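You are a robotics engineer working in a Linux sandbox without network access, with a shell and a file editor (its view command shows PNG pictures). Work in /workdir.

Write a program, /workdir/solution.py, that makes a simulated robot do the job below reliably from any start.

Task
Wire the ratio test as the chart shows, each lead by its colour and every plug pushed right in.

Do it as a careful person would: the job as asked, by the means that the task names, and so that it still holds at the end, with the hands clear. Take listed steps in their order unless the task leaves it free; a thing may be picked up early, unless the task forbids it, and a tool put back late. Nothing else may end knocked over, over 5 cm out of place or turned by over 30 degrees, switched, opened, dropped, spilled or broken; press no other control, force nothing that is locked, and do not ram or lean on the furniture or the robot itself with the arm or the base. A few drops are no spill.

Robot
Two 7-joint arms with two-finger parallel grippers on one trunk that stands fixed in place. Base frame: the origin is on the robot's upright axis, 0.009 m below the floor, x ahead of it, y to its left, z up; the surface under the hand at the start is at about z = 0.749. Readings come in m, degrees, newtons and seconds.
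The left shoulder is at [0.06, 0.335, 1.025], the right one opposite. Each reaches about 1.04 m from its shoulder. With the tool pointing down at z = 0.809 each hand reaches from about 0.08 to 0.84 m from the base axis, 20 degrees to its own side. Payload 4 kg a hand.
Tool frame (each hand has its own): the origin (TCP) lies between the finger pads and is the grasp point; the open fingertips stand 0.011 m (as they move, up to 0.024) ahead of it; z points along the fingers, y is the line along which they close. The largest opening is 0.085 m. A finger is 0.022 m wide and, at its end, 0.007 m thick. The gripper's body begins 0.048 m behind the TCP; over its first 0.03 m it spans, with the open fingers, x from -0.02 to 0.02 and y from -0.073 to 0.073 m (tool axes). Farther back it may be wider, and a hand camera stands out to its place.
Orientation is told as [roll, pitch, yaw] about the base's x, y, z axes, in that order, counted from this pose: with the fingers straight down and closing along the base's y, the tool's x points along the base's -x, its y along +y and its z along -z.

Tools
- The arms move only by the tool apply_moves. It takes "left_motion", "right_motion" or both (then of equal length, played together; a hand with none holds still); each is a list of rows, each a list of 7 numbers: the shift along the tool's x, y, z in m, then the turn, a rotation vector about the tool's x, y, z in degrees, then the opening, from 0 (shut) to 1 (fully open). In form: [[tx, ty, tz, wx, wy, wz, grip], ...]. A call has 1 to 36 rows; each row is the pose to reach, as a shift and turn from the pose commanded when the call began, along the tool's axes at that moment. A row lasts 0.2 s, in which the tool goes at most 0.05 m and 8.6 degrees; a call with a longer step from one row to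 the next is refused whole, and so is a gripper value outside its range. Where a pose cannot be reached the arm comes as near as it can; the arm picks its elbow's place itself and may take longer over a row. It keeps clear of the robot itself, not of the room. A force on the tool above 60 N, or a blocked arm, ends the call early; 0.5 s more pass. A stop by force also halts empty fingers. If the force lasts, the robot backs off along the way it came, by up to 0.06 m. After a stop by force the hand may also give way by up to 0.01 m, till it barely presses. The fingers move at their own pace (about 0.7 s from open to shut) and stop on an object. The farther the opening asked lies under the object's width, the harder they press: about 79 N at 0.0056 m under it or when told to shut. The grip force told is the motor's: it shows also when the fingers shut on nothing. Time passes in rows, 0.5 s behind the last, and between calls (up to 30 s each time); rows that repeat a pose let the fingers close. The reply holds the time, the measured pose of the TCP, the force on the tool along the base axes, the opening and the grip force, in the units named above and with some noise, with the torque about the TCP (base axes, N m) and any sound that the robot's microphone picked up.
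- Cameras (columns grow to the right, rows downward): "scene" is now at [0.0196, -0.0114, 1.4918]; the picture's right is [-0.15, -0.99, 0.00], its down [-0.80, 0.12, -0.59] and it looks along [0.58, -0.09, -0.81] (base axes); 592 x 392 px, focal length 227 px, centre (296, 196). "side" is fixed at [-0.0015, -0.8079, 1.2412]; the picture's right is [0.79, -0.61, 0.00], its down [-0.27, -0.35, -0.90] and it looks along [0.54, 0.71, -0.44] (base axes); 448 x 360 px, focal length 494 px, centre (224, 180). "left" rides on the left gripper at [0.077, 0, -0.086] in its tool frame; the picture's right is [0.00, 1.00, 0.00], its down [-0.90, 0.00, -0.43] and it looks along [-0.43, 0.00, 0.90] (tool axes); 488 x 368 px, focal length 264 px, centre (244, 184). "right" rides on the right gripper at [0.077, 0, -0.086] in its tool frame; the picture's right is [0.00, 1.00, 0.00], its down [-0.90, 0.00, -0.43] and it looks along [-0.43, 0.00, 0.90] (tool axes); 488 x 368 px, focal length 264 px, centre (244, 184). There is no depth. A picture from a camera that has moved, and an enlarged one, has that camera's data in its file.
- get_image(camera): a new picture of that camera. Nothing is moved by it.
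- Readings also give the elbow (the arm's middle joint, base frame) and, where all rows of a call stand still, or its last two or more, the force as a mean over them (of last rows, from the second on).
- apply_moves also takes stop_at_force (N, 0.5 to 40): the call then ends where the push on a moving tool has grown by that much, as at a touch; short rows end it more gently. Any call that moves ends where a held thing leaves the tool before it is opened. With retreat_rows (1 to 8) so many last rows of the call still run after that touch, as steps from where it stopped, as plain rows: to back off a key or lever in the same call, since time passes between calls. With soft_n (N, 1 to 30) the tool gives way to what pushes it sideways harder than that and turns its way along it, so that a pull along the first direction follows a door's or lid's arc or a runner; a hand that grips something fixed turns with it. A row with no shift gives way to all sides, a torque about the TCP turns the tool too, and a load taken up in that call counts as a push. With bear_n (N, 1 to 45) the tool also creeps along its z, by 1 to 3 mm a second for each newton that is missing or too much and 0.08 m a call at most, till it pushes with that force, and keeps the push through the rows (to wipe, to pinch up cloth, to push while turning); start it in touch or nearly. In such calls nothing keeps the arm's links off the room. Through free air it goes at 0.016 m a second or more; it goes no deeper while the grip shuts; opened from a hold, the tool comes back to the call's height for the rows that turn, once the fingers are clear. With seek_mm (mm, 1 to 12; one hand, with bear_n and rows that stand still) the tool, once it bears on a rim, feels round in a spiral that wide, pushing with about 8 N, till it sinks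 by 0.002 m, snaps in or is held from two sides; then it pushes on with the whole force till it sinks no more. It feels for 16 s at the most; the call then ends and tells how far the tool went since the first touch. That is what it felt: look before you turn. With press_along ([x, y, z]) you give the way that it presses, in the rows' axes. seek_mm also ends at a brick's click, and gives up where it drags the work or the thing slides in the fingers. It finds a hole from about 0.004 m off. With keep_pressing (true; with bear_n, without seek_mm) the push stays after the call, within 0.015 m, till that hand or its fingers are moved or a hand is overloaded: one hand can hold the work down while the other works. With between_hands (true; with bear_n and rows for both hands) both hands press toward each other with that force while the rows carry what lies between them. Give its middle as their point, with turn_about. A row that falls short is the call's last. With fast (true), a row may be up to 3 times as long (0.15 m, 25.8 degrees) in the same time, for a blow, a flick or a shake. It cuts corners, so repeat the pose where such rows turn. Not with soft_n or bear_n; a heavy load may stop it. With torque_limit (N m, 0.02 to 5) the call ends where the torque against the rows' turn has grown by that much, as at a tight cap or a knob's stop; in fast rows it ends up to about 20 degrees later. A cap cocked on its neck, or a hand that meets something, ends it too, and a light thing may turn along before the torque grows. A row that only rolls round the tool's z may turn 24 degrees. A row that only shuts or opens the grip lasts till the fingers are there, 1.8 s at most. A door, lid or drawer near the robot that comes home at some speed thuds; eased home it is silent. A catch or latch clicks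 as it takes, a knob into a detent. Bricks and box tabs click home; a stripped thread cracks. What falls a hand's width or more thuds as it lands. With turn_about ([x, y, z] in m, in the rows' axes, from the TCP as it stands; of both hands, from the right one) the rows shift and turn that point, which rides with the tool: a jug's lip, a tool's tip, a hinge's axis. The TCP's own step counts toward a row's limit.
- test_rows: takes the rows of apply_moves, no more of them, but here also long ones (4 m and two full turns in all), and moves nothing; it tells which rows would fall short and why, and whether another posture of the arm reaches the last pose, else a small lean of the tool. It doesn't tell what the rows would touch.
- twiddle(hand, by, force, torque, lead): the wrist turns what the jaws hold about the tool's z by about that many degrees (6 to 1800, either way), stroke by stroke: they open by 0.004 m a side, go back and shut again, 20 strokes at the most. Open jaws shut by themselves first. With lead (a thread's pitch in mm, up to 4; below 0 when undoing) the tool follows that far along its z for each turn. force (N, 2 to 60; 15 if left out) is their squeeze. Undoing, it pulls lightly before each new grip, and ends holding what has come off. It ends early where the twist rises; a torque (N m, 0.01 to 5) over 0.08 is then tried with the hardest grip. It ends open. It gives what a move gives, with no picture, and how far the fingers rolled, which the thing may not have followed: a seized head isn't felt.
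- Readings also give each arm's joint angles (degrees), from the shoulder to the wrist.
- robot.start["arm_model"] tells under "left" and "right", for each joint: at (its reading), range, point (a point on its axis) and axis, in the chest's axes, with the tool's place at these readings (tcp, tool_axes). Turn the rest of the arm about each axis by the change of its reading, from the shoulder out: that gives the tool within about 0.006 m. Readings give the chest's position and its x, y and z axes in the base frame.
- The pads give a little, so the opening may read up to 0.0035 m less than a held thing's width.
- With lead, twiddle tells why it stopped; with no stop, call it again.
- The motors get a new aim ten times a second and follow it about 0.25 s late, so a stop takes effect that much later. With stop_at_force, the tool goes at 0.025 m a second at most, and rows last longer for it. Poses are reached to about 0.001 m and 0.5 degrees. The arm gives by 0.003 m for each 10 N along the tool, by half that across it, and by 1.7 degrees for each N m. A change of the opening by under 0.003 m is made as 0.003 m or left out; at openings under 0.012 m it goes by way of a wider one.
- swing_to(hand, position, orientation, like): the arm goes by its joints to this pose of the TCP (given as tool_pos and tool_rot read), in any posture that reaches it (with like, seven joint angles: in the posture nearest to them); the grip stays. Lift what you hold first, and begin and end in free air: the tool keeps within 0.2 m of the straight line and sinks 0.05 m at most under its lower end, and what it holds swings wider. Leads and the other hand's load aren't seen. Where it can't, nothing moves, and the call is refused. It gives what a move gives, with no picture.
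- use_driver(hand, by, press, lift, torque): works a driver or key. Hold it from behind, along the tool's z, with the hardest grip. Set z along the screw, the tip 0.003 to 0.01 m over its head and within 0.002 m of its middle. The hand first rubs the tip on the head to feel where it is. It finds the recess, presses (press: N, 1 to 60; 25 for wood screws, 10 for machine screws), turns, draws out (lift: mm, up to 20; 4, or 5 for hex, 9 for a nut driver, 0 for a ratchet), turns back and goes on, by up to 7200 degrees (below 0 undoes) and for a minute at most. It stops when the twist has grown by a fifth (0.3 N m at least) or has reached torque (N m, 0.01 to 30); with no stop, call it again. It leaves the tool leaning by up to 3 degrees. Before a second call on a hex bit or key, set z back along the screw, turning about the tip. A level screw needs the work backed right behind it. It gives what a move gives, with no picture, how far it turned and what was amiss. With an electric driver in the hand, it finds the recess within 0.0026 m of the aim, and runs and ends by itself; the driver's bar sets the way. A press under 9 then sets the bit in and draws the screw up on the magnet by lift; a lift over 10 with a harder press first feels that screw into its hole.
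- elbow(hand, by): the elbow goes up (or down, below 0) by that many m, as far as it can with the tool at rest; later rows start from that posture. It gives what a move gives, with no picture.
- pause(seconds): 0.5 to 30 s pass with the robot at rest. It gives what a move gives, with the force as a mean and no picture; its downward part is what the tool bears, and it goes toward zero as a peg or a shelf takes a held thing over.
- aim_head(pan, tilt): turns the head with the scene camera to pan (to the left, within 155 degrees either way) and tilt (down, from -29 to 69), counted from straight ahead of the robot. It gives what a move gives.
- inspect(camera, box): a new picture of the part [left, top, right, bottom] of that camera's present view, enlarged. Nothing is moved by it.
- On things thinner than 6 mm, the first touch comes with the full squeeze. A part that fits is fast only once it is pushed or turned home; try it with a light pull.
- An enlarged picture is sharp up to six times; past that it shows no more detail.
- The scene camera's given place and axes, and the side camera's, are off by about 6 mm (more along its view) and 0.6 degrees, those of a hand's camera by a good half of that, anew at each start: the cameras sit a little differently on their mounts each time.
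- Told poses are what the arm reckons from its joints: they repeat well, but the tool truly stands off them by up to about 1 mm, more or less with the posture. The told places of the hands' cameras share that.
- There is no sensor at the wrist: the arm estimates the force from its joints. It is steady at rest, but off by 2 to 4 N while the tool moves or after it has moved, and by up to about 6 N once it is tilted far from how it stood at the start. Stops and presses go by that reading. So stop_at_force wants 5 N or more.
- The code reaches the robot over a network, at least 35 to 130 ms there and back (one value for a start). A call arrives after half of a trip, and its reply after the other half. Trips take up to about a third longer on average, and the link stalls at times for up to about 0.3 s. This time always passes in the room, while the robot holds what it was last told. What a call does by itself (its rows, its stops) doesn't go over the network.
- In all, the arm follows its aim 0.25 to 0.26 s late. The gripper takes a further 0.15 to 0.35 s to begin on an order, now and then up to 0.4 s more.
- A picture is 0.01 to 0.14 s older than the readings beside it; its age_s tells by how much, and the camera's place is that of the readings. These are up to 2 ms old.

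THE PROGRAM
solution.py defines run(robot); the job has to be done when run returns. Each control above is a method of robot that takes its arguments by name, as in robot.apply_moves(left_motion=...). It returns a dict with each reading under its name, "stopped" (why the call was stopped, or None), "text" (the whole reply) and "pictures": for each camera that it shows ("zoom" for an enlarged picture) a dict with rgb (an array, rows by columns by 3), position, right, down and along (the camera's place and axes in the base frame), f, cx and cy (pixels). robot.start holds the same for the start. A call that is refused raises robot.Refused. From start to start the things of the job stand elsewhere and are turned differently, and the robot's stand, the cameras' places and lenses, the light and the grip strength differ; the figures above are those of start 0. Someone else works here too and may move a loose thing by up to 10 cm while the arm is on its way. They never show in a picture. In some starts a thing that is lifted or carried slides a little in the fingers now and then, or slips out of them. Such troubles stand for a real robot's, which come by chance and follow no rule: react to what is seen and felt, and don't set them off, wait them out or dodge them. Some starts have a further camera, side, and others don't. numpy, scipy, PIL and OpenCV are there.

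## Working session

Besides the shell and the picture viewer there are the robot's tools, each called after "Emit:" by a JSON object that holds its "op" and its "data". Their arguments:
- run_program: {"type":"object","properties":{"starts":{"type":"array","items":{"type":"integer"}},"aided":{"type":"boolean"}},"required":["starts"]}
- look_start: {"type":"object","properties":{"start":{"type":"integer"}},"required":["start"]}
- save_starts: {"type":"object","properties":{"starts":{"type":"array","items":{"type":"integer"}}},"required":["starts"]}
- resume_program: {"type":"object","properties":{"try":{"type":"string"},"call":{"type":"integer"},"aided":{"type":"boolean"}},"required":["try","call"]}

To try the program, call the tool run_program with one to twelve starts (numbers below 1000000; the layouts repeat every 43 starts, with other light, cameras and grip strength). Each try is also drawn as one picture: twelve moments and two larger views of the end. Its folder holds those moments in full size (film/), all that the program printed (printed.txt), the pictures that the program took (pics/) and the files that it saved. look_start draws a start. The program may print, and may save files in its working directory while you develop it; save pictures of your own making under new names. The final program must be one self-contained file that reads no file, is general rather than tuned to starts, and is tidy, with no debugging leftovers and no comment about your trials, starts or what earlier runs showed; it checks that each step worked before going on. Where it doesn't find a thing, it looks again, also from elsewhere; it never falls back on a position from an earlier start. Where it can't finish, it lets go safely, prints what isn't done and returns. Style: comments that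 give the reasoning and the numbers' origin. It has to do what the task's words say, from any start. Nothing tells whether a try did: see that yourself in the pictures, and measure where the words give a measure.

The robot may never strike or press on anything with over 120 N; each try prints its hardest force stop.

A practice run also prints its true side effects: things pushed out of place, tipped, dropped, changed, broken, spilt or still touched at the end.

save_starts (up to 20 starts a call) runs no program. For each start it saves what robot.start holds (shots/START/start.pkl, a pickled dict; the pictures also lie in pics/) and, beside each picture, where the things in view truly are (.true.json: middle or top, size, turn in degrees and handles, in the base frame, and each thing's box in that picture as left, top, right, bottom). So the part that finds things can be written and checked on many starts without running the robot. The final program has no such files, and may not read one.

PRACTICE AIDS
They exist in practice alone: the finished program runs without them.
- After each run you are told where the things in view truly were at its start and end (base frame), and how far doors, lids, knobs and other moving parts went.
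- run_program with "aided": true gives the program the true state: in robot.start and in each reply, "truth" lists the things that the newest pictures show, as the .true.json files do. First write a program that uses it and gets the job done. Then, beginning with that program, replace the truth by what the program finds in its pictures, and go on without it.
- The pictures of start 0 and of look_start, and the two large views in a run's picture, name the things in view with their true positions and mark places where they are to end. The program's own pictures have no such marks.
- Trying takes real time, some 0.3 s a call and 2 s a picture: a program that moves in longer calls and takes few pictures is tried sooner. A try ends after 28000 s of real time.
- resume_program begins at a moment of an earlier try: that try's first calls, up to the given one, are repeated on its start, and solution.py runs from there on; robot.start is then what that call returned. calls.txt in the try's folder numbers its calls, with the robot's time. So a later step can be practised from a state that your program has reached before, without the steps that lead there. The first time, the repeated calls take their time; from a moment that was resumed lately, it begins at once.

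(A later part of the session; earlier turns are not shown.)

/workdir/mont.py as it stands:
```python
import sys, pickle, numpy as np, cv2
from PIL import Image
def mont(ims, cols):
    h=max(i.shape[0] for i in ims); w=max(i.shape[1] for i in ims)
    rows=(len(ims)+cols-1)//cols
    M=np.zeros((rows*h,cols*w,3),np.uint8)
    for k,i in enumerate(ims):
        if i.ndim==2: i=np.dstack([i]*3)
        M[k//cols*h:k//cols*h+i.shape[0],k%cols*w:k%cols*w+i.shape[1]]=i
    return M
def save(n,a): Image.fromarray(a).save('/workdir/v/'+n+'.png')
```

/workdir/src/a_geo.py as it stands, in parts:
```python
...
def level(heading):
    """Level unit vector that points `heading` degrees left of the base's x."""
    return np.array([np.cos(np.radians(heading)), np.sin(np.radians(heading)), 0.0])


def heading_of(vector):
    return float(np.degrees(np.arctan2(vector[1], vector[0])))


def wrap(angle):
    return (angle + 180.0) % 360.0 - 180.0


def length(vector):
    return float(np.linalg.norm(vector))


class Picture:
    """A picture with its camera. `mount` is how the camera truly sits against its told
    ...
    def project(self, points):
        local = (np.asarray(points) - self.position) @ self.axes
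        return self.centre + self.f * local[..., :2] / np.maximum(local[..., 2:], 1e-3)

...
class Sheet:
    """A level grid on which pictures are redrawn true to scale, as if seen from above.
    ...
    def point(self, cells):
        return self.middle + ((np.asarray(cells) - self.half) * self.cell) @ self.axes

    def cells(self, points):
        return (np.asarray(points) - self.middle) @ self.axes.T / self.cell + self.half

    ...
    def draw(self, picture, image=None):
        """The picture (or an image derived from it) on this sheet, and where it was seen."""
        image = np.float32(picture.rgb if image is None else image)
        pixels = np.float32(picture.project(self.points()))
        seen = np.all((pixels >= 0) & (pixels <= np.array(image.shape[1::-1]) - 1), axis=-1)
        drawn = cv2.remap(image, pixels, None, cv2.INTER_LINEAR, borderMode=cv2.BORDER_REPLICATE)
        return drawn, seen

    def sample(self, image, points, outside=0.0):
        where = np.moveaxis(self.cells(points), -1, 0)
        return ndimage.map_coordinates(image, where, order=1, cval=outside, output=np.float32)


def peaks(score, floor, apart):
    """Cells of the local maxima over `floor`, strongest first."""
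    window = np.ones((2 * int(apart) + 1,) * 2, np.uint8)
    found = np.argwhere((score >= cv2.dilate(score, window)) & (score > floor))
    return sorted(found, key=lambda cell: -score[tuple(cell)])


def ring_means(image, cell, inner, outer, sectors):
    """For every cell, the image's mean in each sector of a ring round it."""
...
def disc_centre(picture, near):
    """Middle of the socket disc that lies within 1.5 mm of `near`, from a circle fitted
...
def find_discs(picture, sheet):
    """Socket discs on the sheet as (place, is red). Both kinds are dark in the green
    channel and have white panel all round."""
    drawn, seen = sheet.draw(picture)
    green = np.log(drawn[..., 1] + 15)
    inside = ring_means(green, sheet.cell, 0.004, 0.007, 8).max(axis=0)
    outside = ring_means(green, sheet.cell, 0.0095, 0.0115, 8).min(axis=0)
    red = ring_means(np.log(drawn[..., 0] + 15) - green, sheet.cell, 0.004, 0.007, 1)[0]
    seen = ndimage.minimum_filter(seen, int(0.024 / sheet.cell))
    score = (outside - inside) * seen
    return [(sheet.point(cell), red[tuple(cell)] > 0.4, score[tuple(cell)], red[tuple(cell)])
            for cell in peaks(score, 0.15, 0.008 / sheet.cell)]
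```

View /workdir/v/a.png

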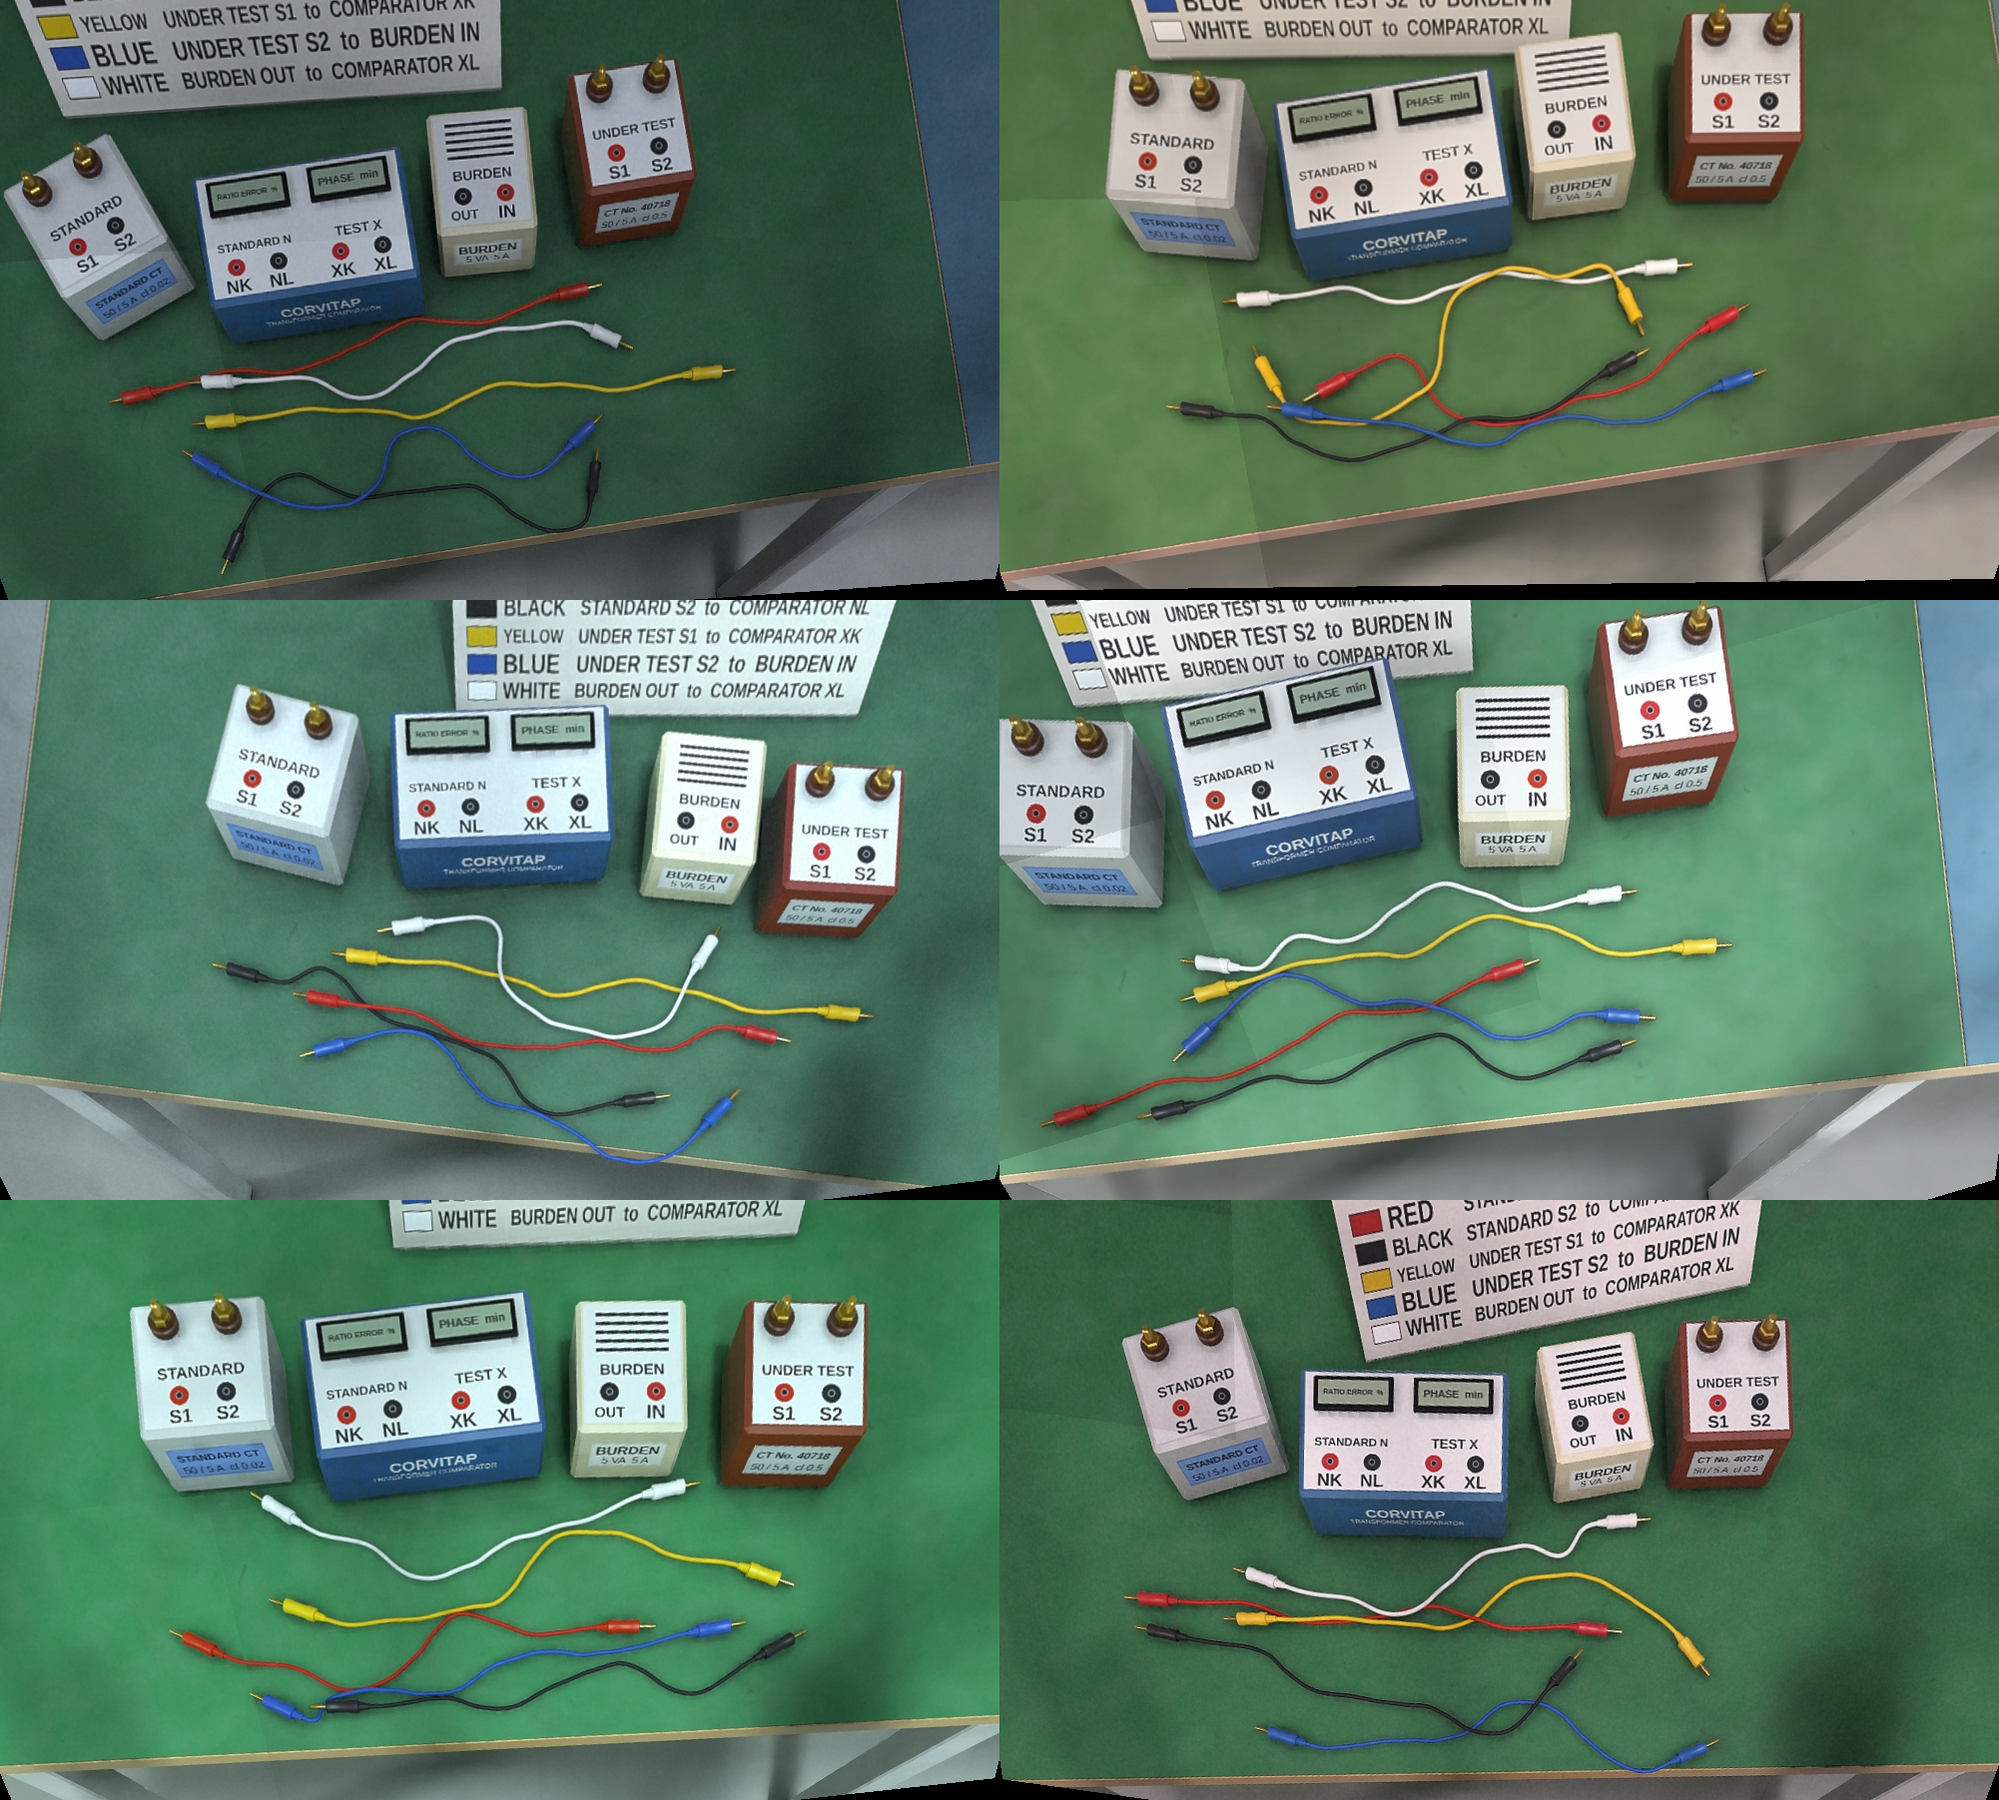

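```bash
cd /workdir; python3 - <<'E'
s=open('src/a_geo.py').read()
s=s.replace("""    return [(sheet.point(cell), red[tuple(cell)] > 0.4, score[tuple(cell)], red[tuple(cell)])
            for cell in peaks(score, 0.15, 0.008 / sheet.cell)]""","""    return [(sheet.point(cell), red[tuple(cell)] > 0.4)
            for cell in peaks(score, 0.55, 0.008 / sheet.cell)]""")
s=s.replace("""    red = ring_means(np.log(drawn[..., 0] + 15) - green, sheet.cell, 0.004, 0.007, 1)[0]
""","""    redness = np.log(drawn[..., 0] + 15) - green
    red = (ring_means(redness, sheet.cell, 0.004, 0.007, 1)
           - ring_means(redness, sheet.cell, 0.0095, 0.0115, 1))[0]
""")
open('src/a_geo.py','w').write(s)
E
cat > src/b_leads.py <<'E'
from a_geo import *  #DEV

COLOURS = ("red", "black", "yellow", "blue", "white")
MAT, UNSEEN = len(COLOURS), len(COLOURS) + 1
GOLD = COLOURS.index("yellow")

# Plug, measured along its axis from the place where it is gripped (m).
TIP, SHOULDER, TAIL, NECK = 0.034, 0.018, -0.011, -0.022
PIN_RADIUS, PLUG_RADIUS, CORD_RADIUS = 0.002, 0.0062, 0.0023


def chroma(rgb):
    """Log ratios of red and of blue to green: the same in light and in shade."""
    logs = np.log(rgb + 6.0)
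    return logs[..., [0, 2]] - logs[..., [1]]


def mat_colour(rgb):
    """The bench mat's colour among these pixels: the median of the greenest third."""
    greenness = -chroma(rgb).sum(axis=-1)
    return np.median(rgb[greenness >= np.percentile(greenness, 67)], axis=0)


def label_colours(picture, sheet, mat, wanted):
    """The sheet's cells labelled as a lead's colour, MAT or UNSEEN. Each picture has a cast
    of its own, so the mat, whose colour against white is `mat`, serves as the grey card."""
    drawn, seen = sheet.draw(picture, cv2.GaussianBlur(np.float32(picture.rgb), (0, 0), 0.7))
    labels = np.full(sheet.shape, UNSEEN, np.uint8)
    if (seen & wanted).sum() < 200:
        return labels
    shown = mat_colour(drawn[seen & wanted][::5])
    hue = chroma(drawn) - chroma(shown)
    is_mat = np.float32(seen & (np.linalg.norm(hue, axis=-1) < 0.15))

    def spread(image):
        return cv2.GaussianBlur(image, (0, 0), 0.008 / sheet.cell)
    light = (spread(is_mat * drawn[..., 1]) + 1e-3 * shown[1]) / (spread(is_mat) + 1e-3)
    bright = drawn[..., 1] / light * mat[1]
    green = chroma(mat * 200)
    hue += green
    red, blue = hue[..., 0], hue[..., 1]
    along = hue @ green / length(green)
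    labels[:] = np.where(bright > 0.45, COLOURS.index("white"), COLOURS.index("black"))
    labels[along > 0.5 * length(green)] = MAT
    labels[(blue > 0.12) & (blue - red > 0.5)] = COLOURS.index("blue")
    labels[(red > -0.05) & (blue < -0.45)] = COLOURS.index("yellow")
    labels[(red > 0.3) & (red > -0.7 * blue)] = COLOURS.index("red")
    labels[~seen] = UNSEEN
    return labels


def plug_patches():
    """Points (along, across) on a lying plug: the two halves of its body, its two flanks,
    the room beside and beyond the pin, the pin, and the cord's root."""
    def patch(along, across):
        return np.array(list(itertools.product(np.linspace(*along), across)))
    body, pin = (TAIL + 0.001, SHOULDER - 0.001, 14), (SHOULDER + 0.002, TIP - 0.002, 7)
    return [patch(body, (0.0015, 0.0035, 0.005)), patch(body, (-0.0015, -0.0035, -0.005)),
            patch(body, (-0.01, -0.008, 0.008, 0.01)),
            np.vstack([patch((SHOULDER + 0.002, SHOULDER + 0.008, 4), (-0.0045, 0.0045)),
                       patch((TAIL - 0.008, TAIL - 0.002, 4), (-0.0055, 0.0055))]),
            patch(pin, (-0.0008, 0.0008)), patch((TIP + 0.003, TIP + 0.009, 4), (-0.001, 0.001)),
            patch((NECK - 0.008, TAIL - 0.002, 9), (-0.001, 0.001))]


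def find_plugs(labels, sheet, colour, allowed):
    """Plugs of this colour lying on the sheet, as (grip place, heading of the pin, score)."""
    def soft(mask):
        return cv2.GaussianBlur(np.float32(mask), (0, 0), 0.001 / sheet.cell)

    def disc(diameter):
        size = 2 * round(diameter / sheet.cell / 2 - 0.5) + 1
        return cv2.getStructuringElement(cv2.MORPH_ELLIPSE, (size, size))
    mask = cv2.morphologyEx(np.uint8(labels == colour), cv2.MORPH_CLOSE, disc(0.003))  # highlights
    own, gold = soft(mask), soft(np.isin(labels, (GOLD,))) * 0.7 + soft(labels < MAT) * 0.3
    patches = plug_patches()
    points, ends = np.vstack(patches), np.cumsum([len(p) for p in patches])

    def fit(poses):
        angle = np.radians(poses[:, 2:])
        x = poses[:, :1] + points[:, 0] * np.cos(angle) - points[:, 1] * np.sin(angle)
        y = poses[:, 1:2] + points[:, 0] * np.sin(angle) + points[:, 1] * np.cos(angle)
        places = np.split(np.dstack([x, y, 0 * x]), ends[:-1], axis=1)
        left, right, flanks, corners, pin, beyond, root = (
            sheet.sample(gold if k == 4 else own, p).mean(axis=1) for k, p in enumerate(places))
        return (left * right - 0.6 * flanks - 0.3 * corners + 0.4 * pin - 0.3 * beyond + 0.3 * root) / 1.7

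    def around(pose, shifts, turns):
        return pose + np.array(list(itertools.product(shifts, shifts, turns)))

    thick = cv2.GaussianBlur(np.float32(mask), (0, 0), 0.005 / sheet.cell) * allowed
    found = []
    for cell in peaks(thick, 0.5, 0.006 / sheet.cell)[:25]:
        poses = around(np.r_[sheet.point(cell)[:2], 0], np.linspace(-0.01, 0.01, 9), range(0, 360, 12))
        for shift, turn in ((0.003, 8), (0.001, 2.5)):
            poses = around(poses[fit(poses).argmax()], np.linspace(-shift, shift, 7), np.linspace(-turn, turn, 7))
        scores = fit(poses)
        x, y, heading = poses[scores.argmax()]
        found.append((np.array([x, y, sheet.middle[2]]), wrap(heading), float(scores.max())))
    plugs = []
    for plug in sorted(found, key=lambda plug: -plug[2]):
        if plug[2] > 0.3 and all(length(plug[0] - other[0]) > 0.02 for other in plugs):
            plugs.append(plug)
    return plugs
E
cat > t2.py <<'E'
import sys; sys.path.insert(0,'src')
from b_leads import *
from mont import *
import glob,time
PAL=np.uint8([[255,0,0],[0,0,0],[255,220,0],[0,80,255],[255,255,255],[90,150,90],[128,0,128]])
ims=[]
for r in sorted(glob.glob('runs/008_*')):
    reps=[pickle.load(open(f,'rb')) for f in sorted(glob.glob(r+'/p*.pkl'))]
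    ps=[Picture(x['pictures']['zoom'],np.zeros(6)) for x in reps[1:]]
    sh=Sheet([0.62,0,0.81],0,0.5,1.1,0.001); 
    D,p=max(((find_discs(p,sh),p) for p in ps),key=lambda a:len(a[0]))
    W=np.percentile(np.vstack([Sheet(d[0],0,.03,.03,.002).draw(p)[0].reshape(-1,3) for d in D]),75,axis=0)
    sh=Sheet([0.47,0,reps[0]['truth'][2]['centre'][2]],0,0.54,1.0,0.001); d,s=sh.draw(p); mat=mat_colour(d[s])/W
    M=np.full(sh.shape,UNSEEN,np.uint8); t=time.time()
    for p in ps:
        l=label_colours(p,sh,mat,np.ones(sh.shape,bool)); M[l!=UNSEEN]=l[l!=UNSEEN]
    t1=time.time(); im=PAL[M]; out=''
    allowed=cv2.blur(np.float32(M==MAT),(51,51))>0.5
    for c in range(5):
        P=find_plugs(M,sh,c,allowed); out+=' '+COLOURS[c][:3]+str([round(p[2],2) for p in P[:4]])
        for p in P[:2]:
            a,b=sh.cells([p[0],p[0]+TIP*level(p[1])]); cv2.line(im,tuple(a[::-1].astype(int)),tuple(b[::-1].astype(int)),(255,0,255),1)
    print(r[-7:],mat.round(2),round(t1-t,1),round(time.time()-t1,1),out)
    ims.append(im)
save('a',mont(ims[:6],2))
E
python3 t2.py
```

```text
start14 [0.23 0.4  0.28] 0.4 1.6  red[0.84, 0.81, 0.59, 0.52] bla[0.7, 0.69, 0.65, 0.61] yel[0.87, 0.87, 0.4, 0.39] blu[0.8, 0.78, 0.53, 0.51] whi[0.86, 0.84, 0.57, 0.56]
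start17 [0.36 0.51 0.33] 0.4 1.6  red[0.84, 0.72, 0.63, 0.59] bla[0.8, 0.75] yel[0.83, 0.83, 0.5, 0.47] blu[0.84, 0.81, 0.51, 0.47] whi[0.79, 0.69, 0.66, 0.56]
start22 [0.31 0.46 0.38] 0.4 1.6  red[0.83, 0.73, 0.55, 0.54] bla[0.71, 0.67] yel[0.82, 0.82, 0.32] blu[0.82, 0.73, 0.5, 0.49] whi[0.77, 0.69, 0.61, 0.6]
start24 [0.32 0.5  0.38] 0.6 1.6  red[0.81, 0.74, 0.61, 0.57] bla[0.78, 0.69] yel[0.75, 0.74, 0.41] blu[0.72, 0.71, 0.5, 0.48] whi[0.73, 0.65, 0.54, 0.54]
start25 [0.26 0.51 0.33] 0.4 1.8  red[0.8, 0.74, 0.58, 0.56] bla[0.79, 0.78, 0.6] yel[0.84, 0.78, 0.39] blu[0.79, 0.78, 0.51, 0.5] whi[0.74, 0.72, 0.59, 0.58]
start28 [0.23 0.42 0.28] 0.6 1.5  red[0.81, 0.75, 0.58, 0.52] bla[0.79, 0.73] yel[0.84, 0.77, 0.34] blu[0.8, 0.77, 0.52, 0.51] whi[0.8, 0.73, 0.59, 0.57]
_start4 [0.34 0.54 0.33] 0.4 1.6  red[0.77, 0.7, 0.63, 0.59] bla[0.76, 0.57] yel[0.82, 0.82, 0.44, 0.43] blu[0.83, 0.77, 0.49, 0.48] whi[0.75, 0.68, 0.59, 0.55]
_start7 [0.28 0.43 0.29] 0.4 1.3  red[0.8, 0.76, 0.63, 0.57] bla[0.77, 0.57] yel[0.83, 0.73, 0.53, 0.51] blu[0.78, 0.74, 0.5, 0.49] whi[0.77, 0.77, 0.6, 0.52]
```

View /workdir/v/a.png

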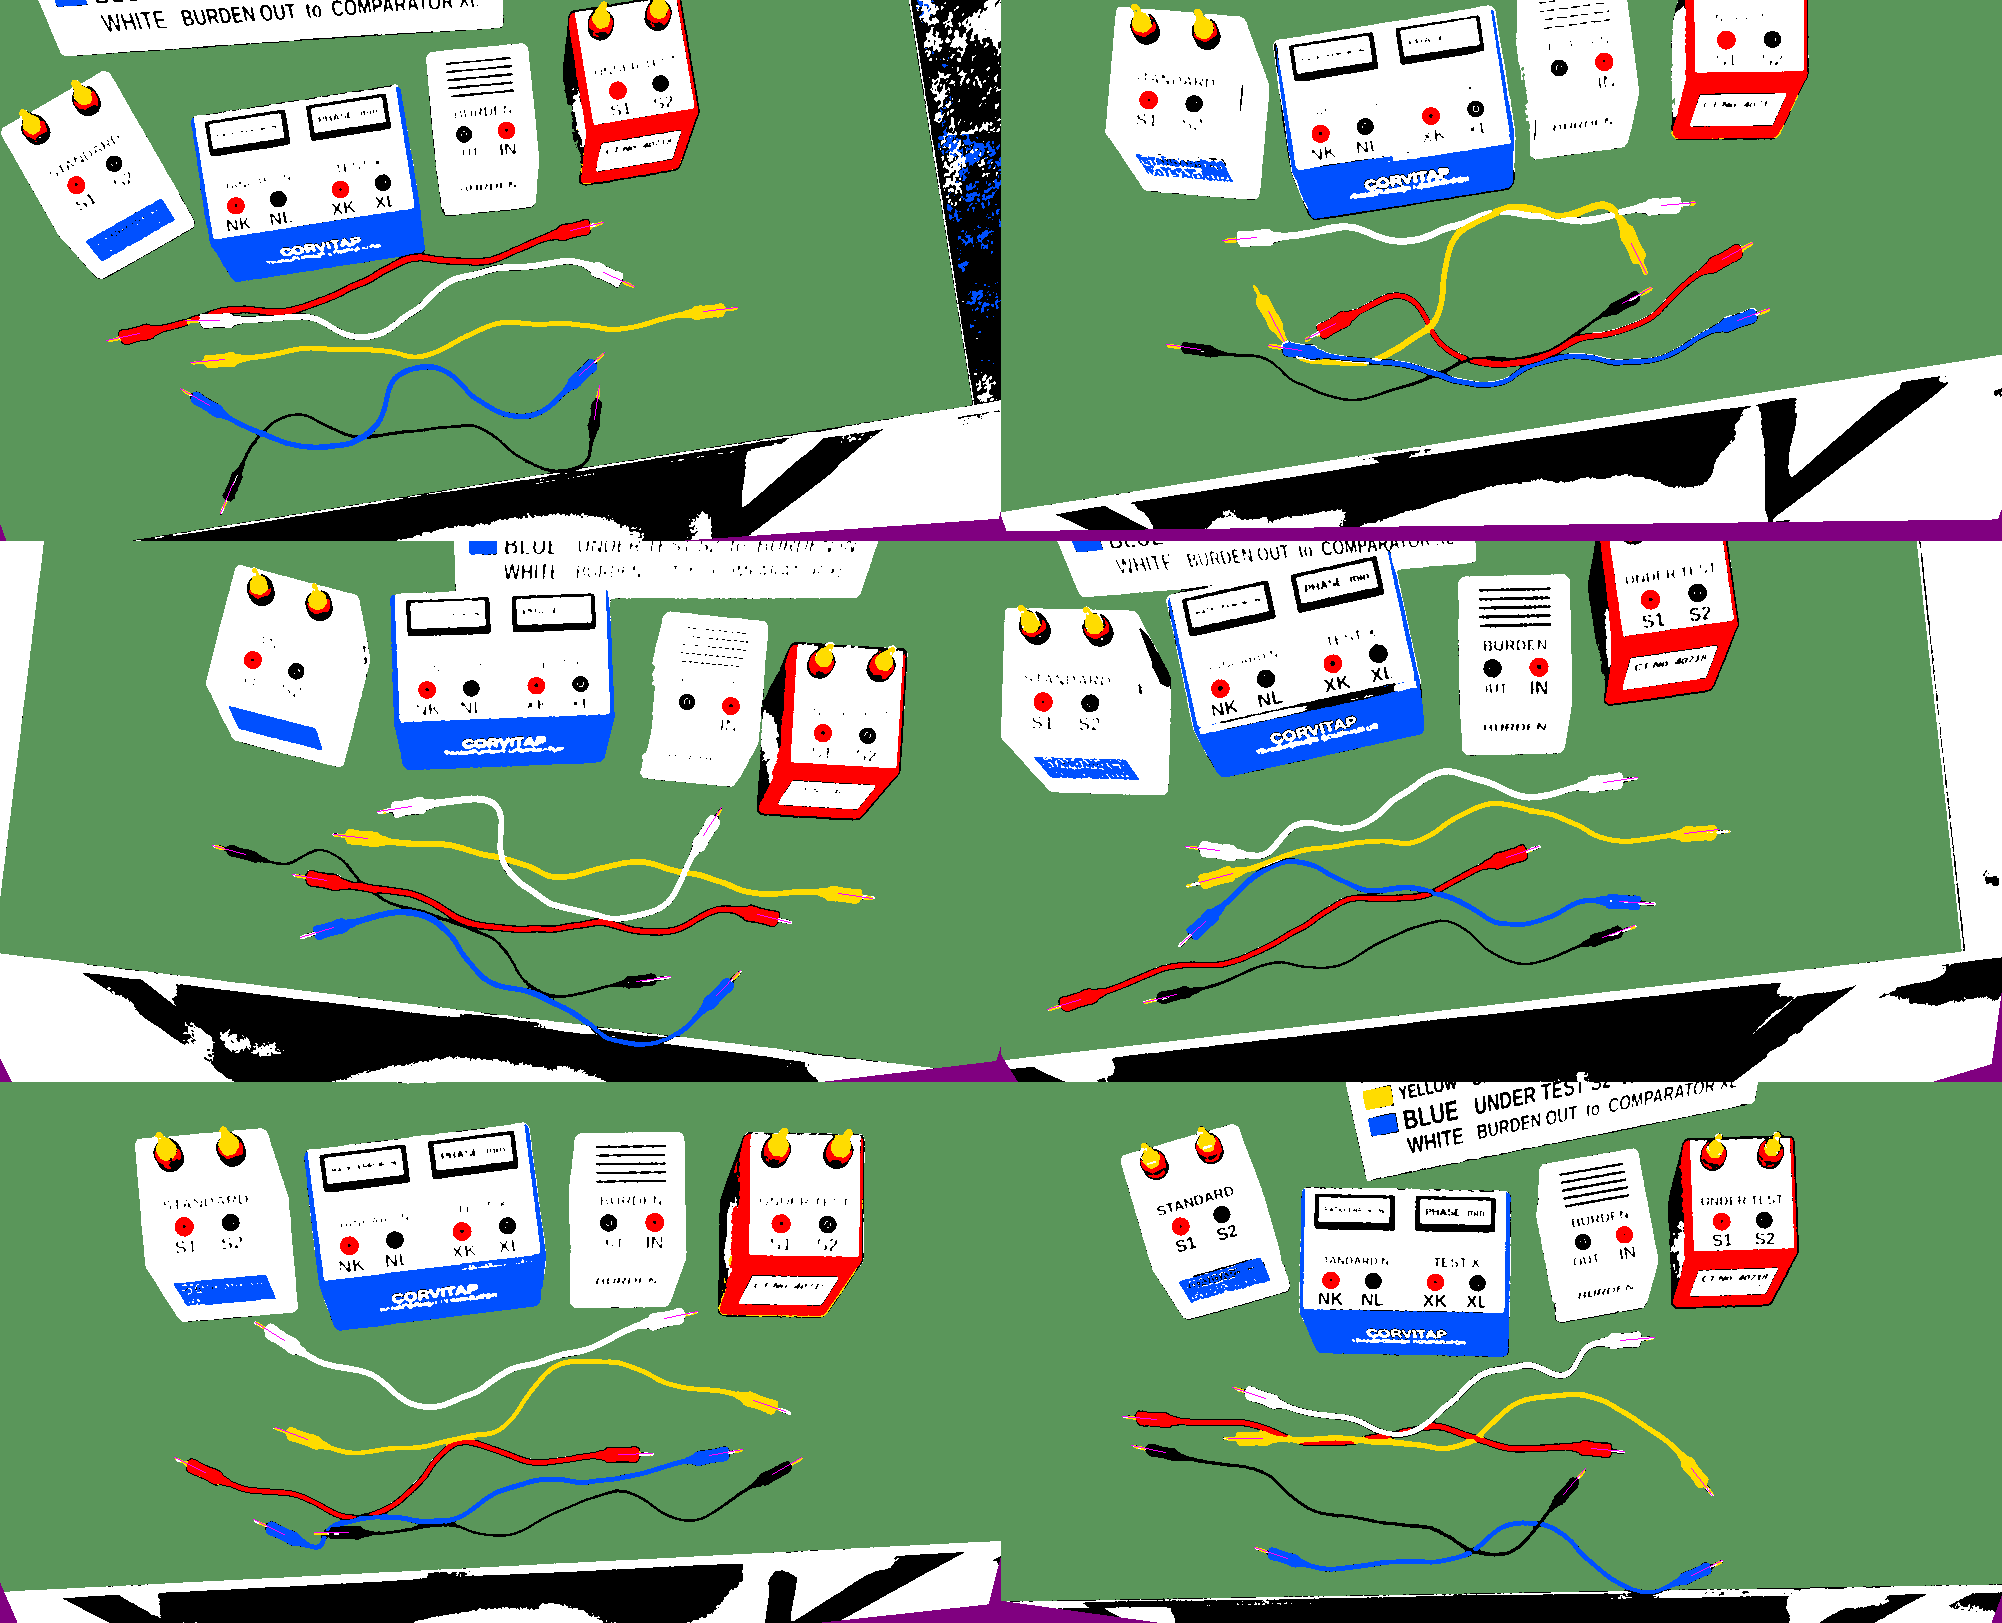

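```bash
cd /workdir; python3 - <<'E'
s=open('src/b_leads.py').read()
old=s[s.index('    bright = drawn'):s.index('    labels[~seen] = UNSEEN')]
new='''    bright = drawn[..., 1] / light
    green = chroma(mat * 200)
    hue += green
    red, blue = hue[..., 0], hue[..., 1]
    is_red = (red > 0.3) & (red > -0.7 * blue)
    labels[:] = np.where(bright * mat[1] > 0.45, WHITE, BLACK)
    labels[bright * (hue @ green) > 0.5 * green @ green] = MAT
    labels[ndimage.binary_dilation(is_red) & (labels == BLACK)] = MAT  # red and green blur to grey
    labels[(blue > 0.12) & (blue - red > 0.5)] = BLUE
    labels[(red > -0.03) & (blue < -0.45)] = YELLOW
    labels[is_red] = RED
'''
s=s.replace(old,new).replace('''MAT, UNSEEN = len(COLOURS), len(COLOURS) + 1
GOLD = COLOURS.index("yellow")''','RED, BLACK, YELLOW, BLUE, WHITE, MAT, UNSEEN = range(7)').replace("np.isin(labels, (GOLD,))","labels == YELLOW")
open('src/b_leads.py','w').write(s)
E
cat > src/c_arm.py <<'E'
from b_leads import *  #DEV

FULL_OPENING = 0.085
FINGERTIP = 0.0232  # ahead of the TCP, with the fingers nearly shut
PAD = 0.011         # half a finger's width
GRIP = 0.0195       # the gripped plug's axis, ahead of the TCP
DOWN = np.diag([1.0, -1.0, -1.0])


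def pose_at(point, heading, tilt, roll=0.0):
    """A hand's pose: where its grip point is, the side its camera is on (heading), how far
    the fingers point from straight down to that side (tilt), and its sideways lean (roll)."""
    return np.array([*point, heading, tilt, roll], float)


def shifted(pose, by):
    return pose + [*by, 0, 0, 0]


def tool_frame(pose):
    """TCP and tool axes (as columns) of a pose."""
    axes = Rotation.from_euler("ZXY", [pose[3], pose[5], -pose[4]], degrees=True).as_matrix() @ DOWN
    return pose[:3] - GRIP * axes[:, 2], axes


def between(poses, step, turn):
    """Poses along the straight legs that join these, at most `step` m and `turn` degrees apart."""
    for a, b in zip(poses, poses[1:]):
        angle = 1.1 * max(length((b - a)[3:]), abs(b[3] - a[3]) + 0.5 * abs(b[4] - a[4]))
        count = max(1, int(np.ceil(max((length((b - a)[:3]) + GRIP * np.radians(angle)) / step, angle / turn))))
        yield from np.linspace(a, b, count + 1)[1:]


class Trouble(Exception):
    """A step didn't work."""


class Arm:
    """Kinematics of one arm, to foresee the postures that a way would lead it through."""

    def __init__(self, start, side):
        model, chest = start["arm_model"][side], np.array(start["chest position"])
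        self.zero, self.limits = np.radians(model["at"]), np.radians(model["range"])
        self.points, self.tcp = np.array(model["point"]) + chest, np.array(model["tcp"]) + chest
        self.axes = np.array([np.array(axis) / length(axis) for axis in model["axis"]])
        self.tool = Rotation.from_matrix(np.array(model["tool_axes"]).T).as_matrix()

    def forward(self, joints):
        """TCP, tool axes, and each joint's place and axis."""
        turns = Rotation.from_rotvec(self.axes * (joints - self.zero)[:, None]).as_matrix()
        turn, shift, points, axes = np.eye(3), np.zeros(3), [], []
        for point, axis, own in zip(self.points, self.axes, turns):
            points.append(turn @ point + shift)
            axes.append(turn @ axis)
            turn = turn @ own
            shift = points[-1] - turn @ point
        return turn @ self.tcp + shift, turn @ self.tool, np.array(points), np.array(axes)

    def solve(self, pose, joints, rounds):
        """Joints for a pose by least joint motion, as the robot picks them; and their places."""
        tcp, tool = tool_frame(pose)
        for _ in range(rounds):
            at, turned, points, axes = self.forward(joints)
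            miss = np.r_[tcp - at, cv2.Rodrigues(tool @ turned.T)[0].ravel()]
            jacobian = np.hstack([np.cross(axes, at - points), axes]).T
            change = jacobian.T @ np.linalg.solve(jacobian @ jacobian.T + 1e-4 * np.eye(6), miss)
            joints = joints + change / max(1.0, np.abs(change).max() / 0.4)
        return joints, points

    def strain(self, joints, poses):
        """How awkward a way is, and the joints at its end. 0 is easy; from 1 on a joint is at
        its limit, or the forearm is at the robot's own columns or down at the bench."""
        worst = 0.0
        for pose in between(poses, 0.06, 14):
            joints, points = self.solve(pose, joints, 2)
            room = np.minimum(joints - self.limits[:, 0], self.limits[:, 1] - joints).min()
            forearm = np.linspace(points[3], points[5], 4)
            mast = np.linalg.norm(forearm[:, :2], axis=1).min()
            column = length(np.abs(points[5, :2]) - np.abs(self.points[0, :2]))
            worst = max(worst, (17 - np.degrees(room)) / 15, (0.2 - mast) / 0.06,
                        (0.19 - column) / 0.05, (1.0 - points[3, 2]) / 0.08)
        return worst, joints


class Hand:
    """One hand: where it is, its camera, and its moves in base coordinates."""

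    def __init__(self, robot, side):
        self.robot, self.side, self.reading = robot, side, robot.start
        self.arm, self.camera = Arm(robot.start, side), Camera(robot, side)
        self.opening, self.heading = FULL_OPENING, 0.0
        out = 1 if side == "left" else -1
        # At rest the hand is outside the head's view of the bench and the other arm's way,
        # with every joint near the middle of its range.
        self.rest = pose_at([0.40, 0.62 * out, 1.05], 20 * out, 10)
        self.rest_joints = self.arm.solve(self.rest, np.radians([-40, 10, 0, 90, 0, 65, 20]), 30)[0]
        self.notice(robot.start)
        self.camera.attach(*self.frame())

    def told(self, name):
        return np.array(self.reading[f"{self.side}_{name}"])

    def notice(self, reply):
        self.reading = reply
        self.camera.carrier = self.frame()
        return reply

    def frame(self):
        turn = Rotation.from_euler("xyz", self.told("tool_rot"), degrees=True).as_matrix()
        return self.told("tool_pos"), turn @ np.diag([-1.0, 1.0, -1.0])

    def pose(self):
        tcp, axes = self.frame()
        heading, roll, tilt = Rotation.from_matrix(axes @ DOWN).as_euler("ZXY", degrees=True)
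        return pose_at(tcp + GRIP * axes[:, 2], self.heading + wrap(heading - self.heading), -tilt, roll)

    def joints(self):
        return np.radians(self.told("joint angles"))

    def send(self, poses, **options):
        tcp, axes = self.frame()
        rows = []
        for pose in poses:
            goal, turned = tool_frame(pose)
            turn = Rotation.from_matrix(axes.T @ turned).as_rotvec(degrees=True)
            rows.append([float(v) for v in (*axes.T @ (goal - tcp), *turn, self.opening / FULL_OPENING)])
        reply = self.notice(self.robot.apply_moves(**{f"{self.side}_motion": rows}, **options))
        self.heading = (self.heading + poses[-1][3]) / 2 if reply["stopped"] else poses[-1][3]
        log("  mv", self.side[0], len(rows), poses[-1].round(3), "err", ((self.pose() - poses[-1]) * [1e3, 1e3, 1e3, 1, 1, 1]).round(1), "F", self.told("ft_force"), self.told("opening"), self.told("joint angles").round().astype(int), (reply["stopped"] or "")[:70], reply.get("heard", ""), reply["time_s"])  #LOG
        return reply

    def go(self, *poses, step=0.04):
        """Through free air, by way of these poses."""
        way = list(between([self.pose(), *poses], step, 8.4))
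        for first in range(0, len(way), 36):
            reply = self.send(way[first:first + 36])
            if reply["stopped"]:
                raise Trouble(reply["stopped"])
        if length((self.pose() - poses[-1])[:3]) > 0.015:
            raise Trouble(f"the {self.side} hand didn't get where it should")

    def feel(self, by, force, step=0.002):
        """Slowly on by this shift till the push has grown by `force`; the reply."""
        start = self.pose()
        count = min(36, int(np.ceil(length(by) / step)))
        return self.send(np.linspace(start, shifted(start, by), count + 1)[1:], stop_at_force=force)

    def fingers(self, opening, by=(0, 0, 0)):
        self.opening = opening
        self.send([shifted(self.pose(), by)] * 4)
        return float(self.told("opening"))

    def swing_to_rest(self):
        """Into the rest posture by the joints, which undoes any twist of the arm."""
        tcp, axes = tool_frame(self.rest)
        angles = Rotation.from_matrix(axes @ np.diag([-1.0, 1.0, -1.0])).as_euler("xyz", degrees=True)
        self.notice(self.robot.swing_to(hand=self.side, position=tcp.tolist(), orientation=angles.tolist(),
                                        like=np.degrees(self.rest_joints).tolist()))
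        self.heading = self.rest[3]
        log("  swing", self.side, self.told("joint angles"), self.reading["time_s"])  #LOG


class Camera:
    """One camera, with its mounting error once that is measured."""

    def __init__(self, robot, name):
        self.robot, self.name, self.mount = robot, name, np.zeros(6)
        self.whole = robot.start["pictures"][name]
        self.carrier = self.carrier_then = (np.zeros(3), np.eye(3))

    def attach(self, origin, axes):
        """Notes where the hand that carries the camera stood for the last whole picture."""
        self.carrier_then = (origin, axes)

    def take(self):
        self.whole = self.robot.get_image(camera=self.name)["pictures"][self.name]
        self.attach(*self.carrier)
        return Picture(self.whole, self.mount)

    def view(self):
        """The camera as it stands now, without taking a picture."""
        turn = self.carrier[1] @ self.carrier_then[1].T
        data = dict(self.whole, **{axis: turn @ self.whole[axis] for axis in ("right", "down", "along")})
        data["position"] = self.carrier[0] + turn @ (self.whole["position"] - self.carrier_then[0])
        return Picture(data, self.mount)

    def enlarge(self, pixel, times):
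        size = np.array(self.whole["rgb"].shape[1::-1])
        part = (size / times).round()
        corner = np.clip(pixel - part / 2, 0, size - part).round()
        box = [int(v) for v in (*corner, *corner + part)]
        return Picture(self.robot.inspect(camera=self.name, box=box)["pictures"]["zoom"], self.mount)

    def zoom(self, point, times):
        return self.enlarge(self.view().project(point), times)

    def cover(self, points, focal):
        """Enlarged pictures of that focal length (px) which together show all these points.
        They overlap by more than a socket's width."""
        view = self.view()
        size = np.array(view.rgb.shape[1::-1])
        pixels = np.clip(view.project(points), 0, size)
        low, high, part = pixels.min(axis=0), pixels.max(axis=0), size * view.f / focal
        overlap = 0.04 * view.f
        counts = np.ceil((high - low - overlap) / (part - overlap)).astype(int)
        middles = [np.linspace(a + p / 2, b - p / 2, n) if n > 1 else [(a + b) / 2]
                   for a, b, p, n in zip(low, high, part, counts)]
        return [self.enlarge(np.array(m), focal / view.f) for m in itertools.product(*middles)]


# The nearly shut gripper as blocks: from and to behind the fingertips, from and to along
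# the tool's x, and the half width along its y (m). The last two are the camera and the
# connector opposite it.
GRIPPER = np.array([
    (0.000, 0.010, -0.011, 0.011, 0.019), (0.010, 0.035, -0.011, 0.011, 0.024),
    (0.035, 0.044, -0.014, 0.014, 0.035), (0.044, 0.056, -0.020, 0.020, 0.044),
    (0.056, 0.068, -0.020, 0.020, 0.051), (0.068, 0.080, -0.020, 0.020, 0.058),
    (0.080, 0.125, -0.030, 0.030, 0.067), (0.110, 0.330, -0.045, 0.045, 0.045),
    (0.095, 0.140, 0.030, 0.105, 0.018), (0.130, 0.180, -0.070, 0.000, 0.025)])


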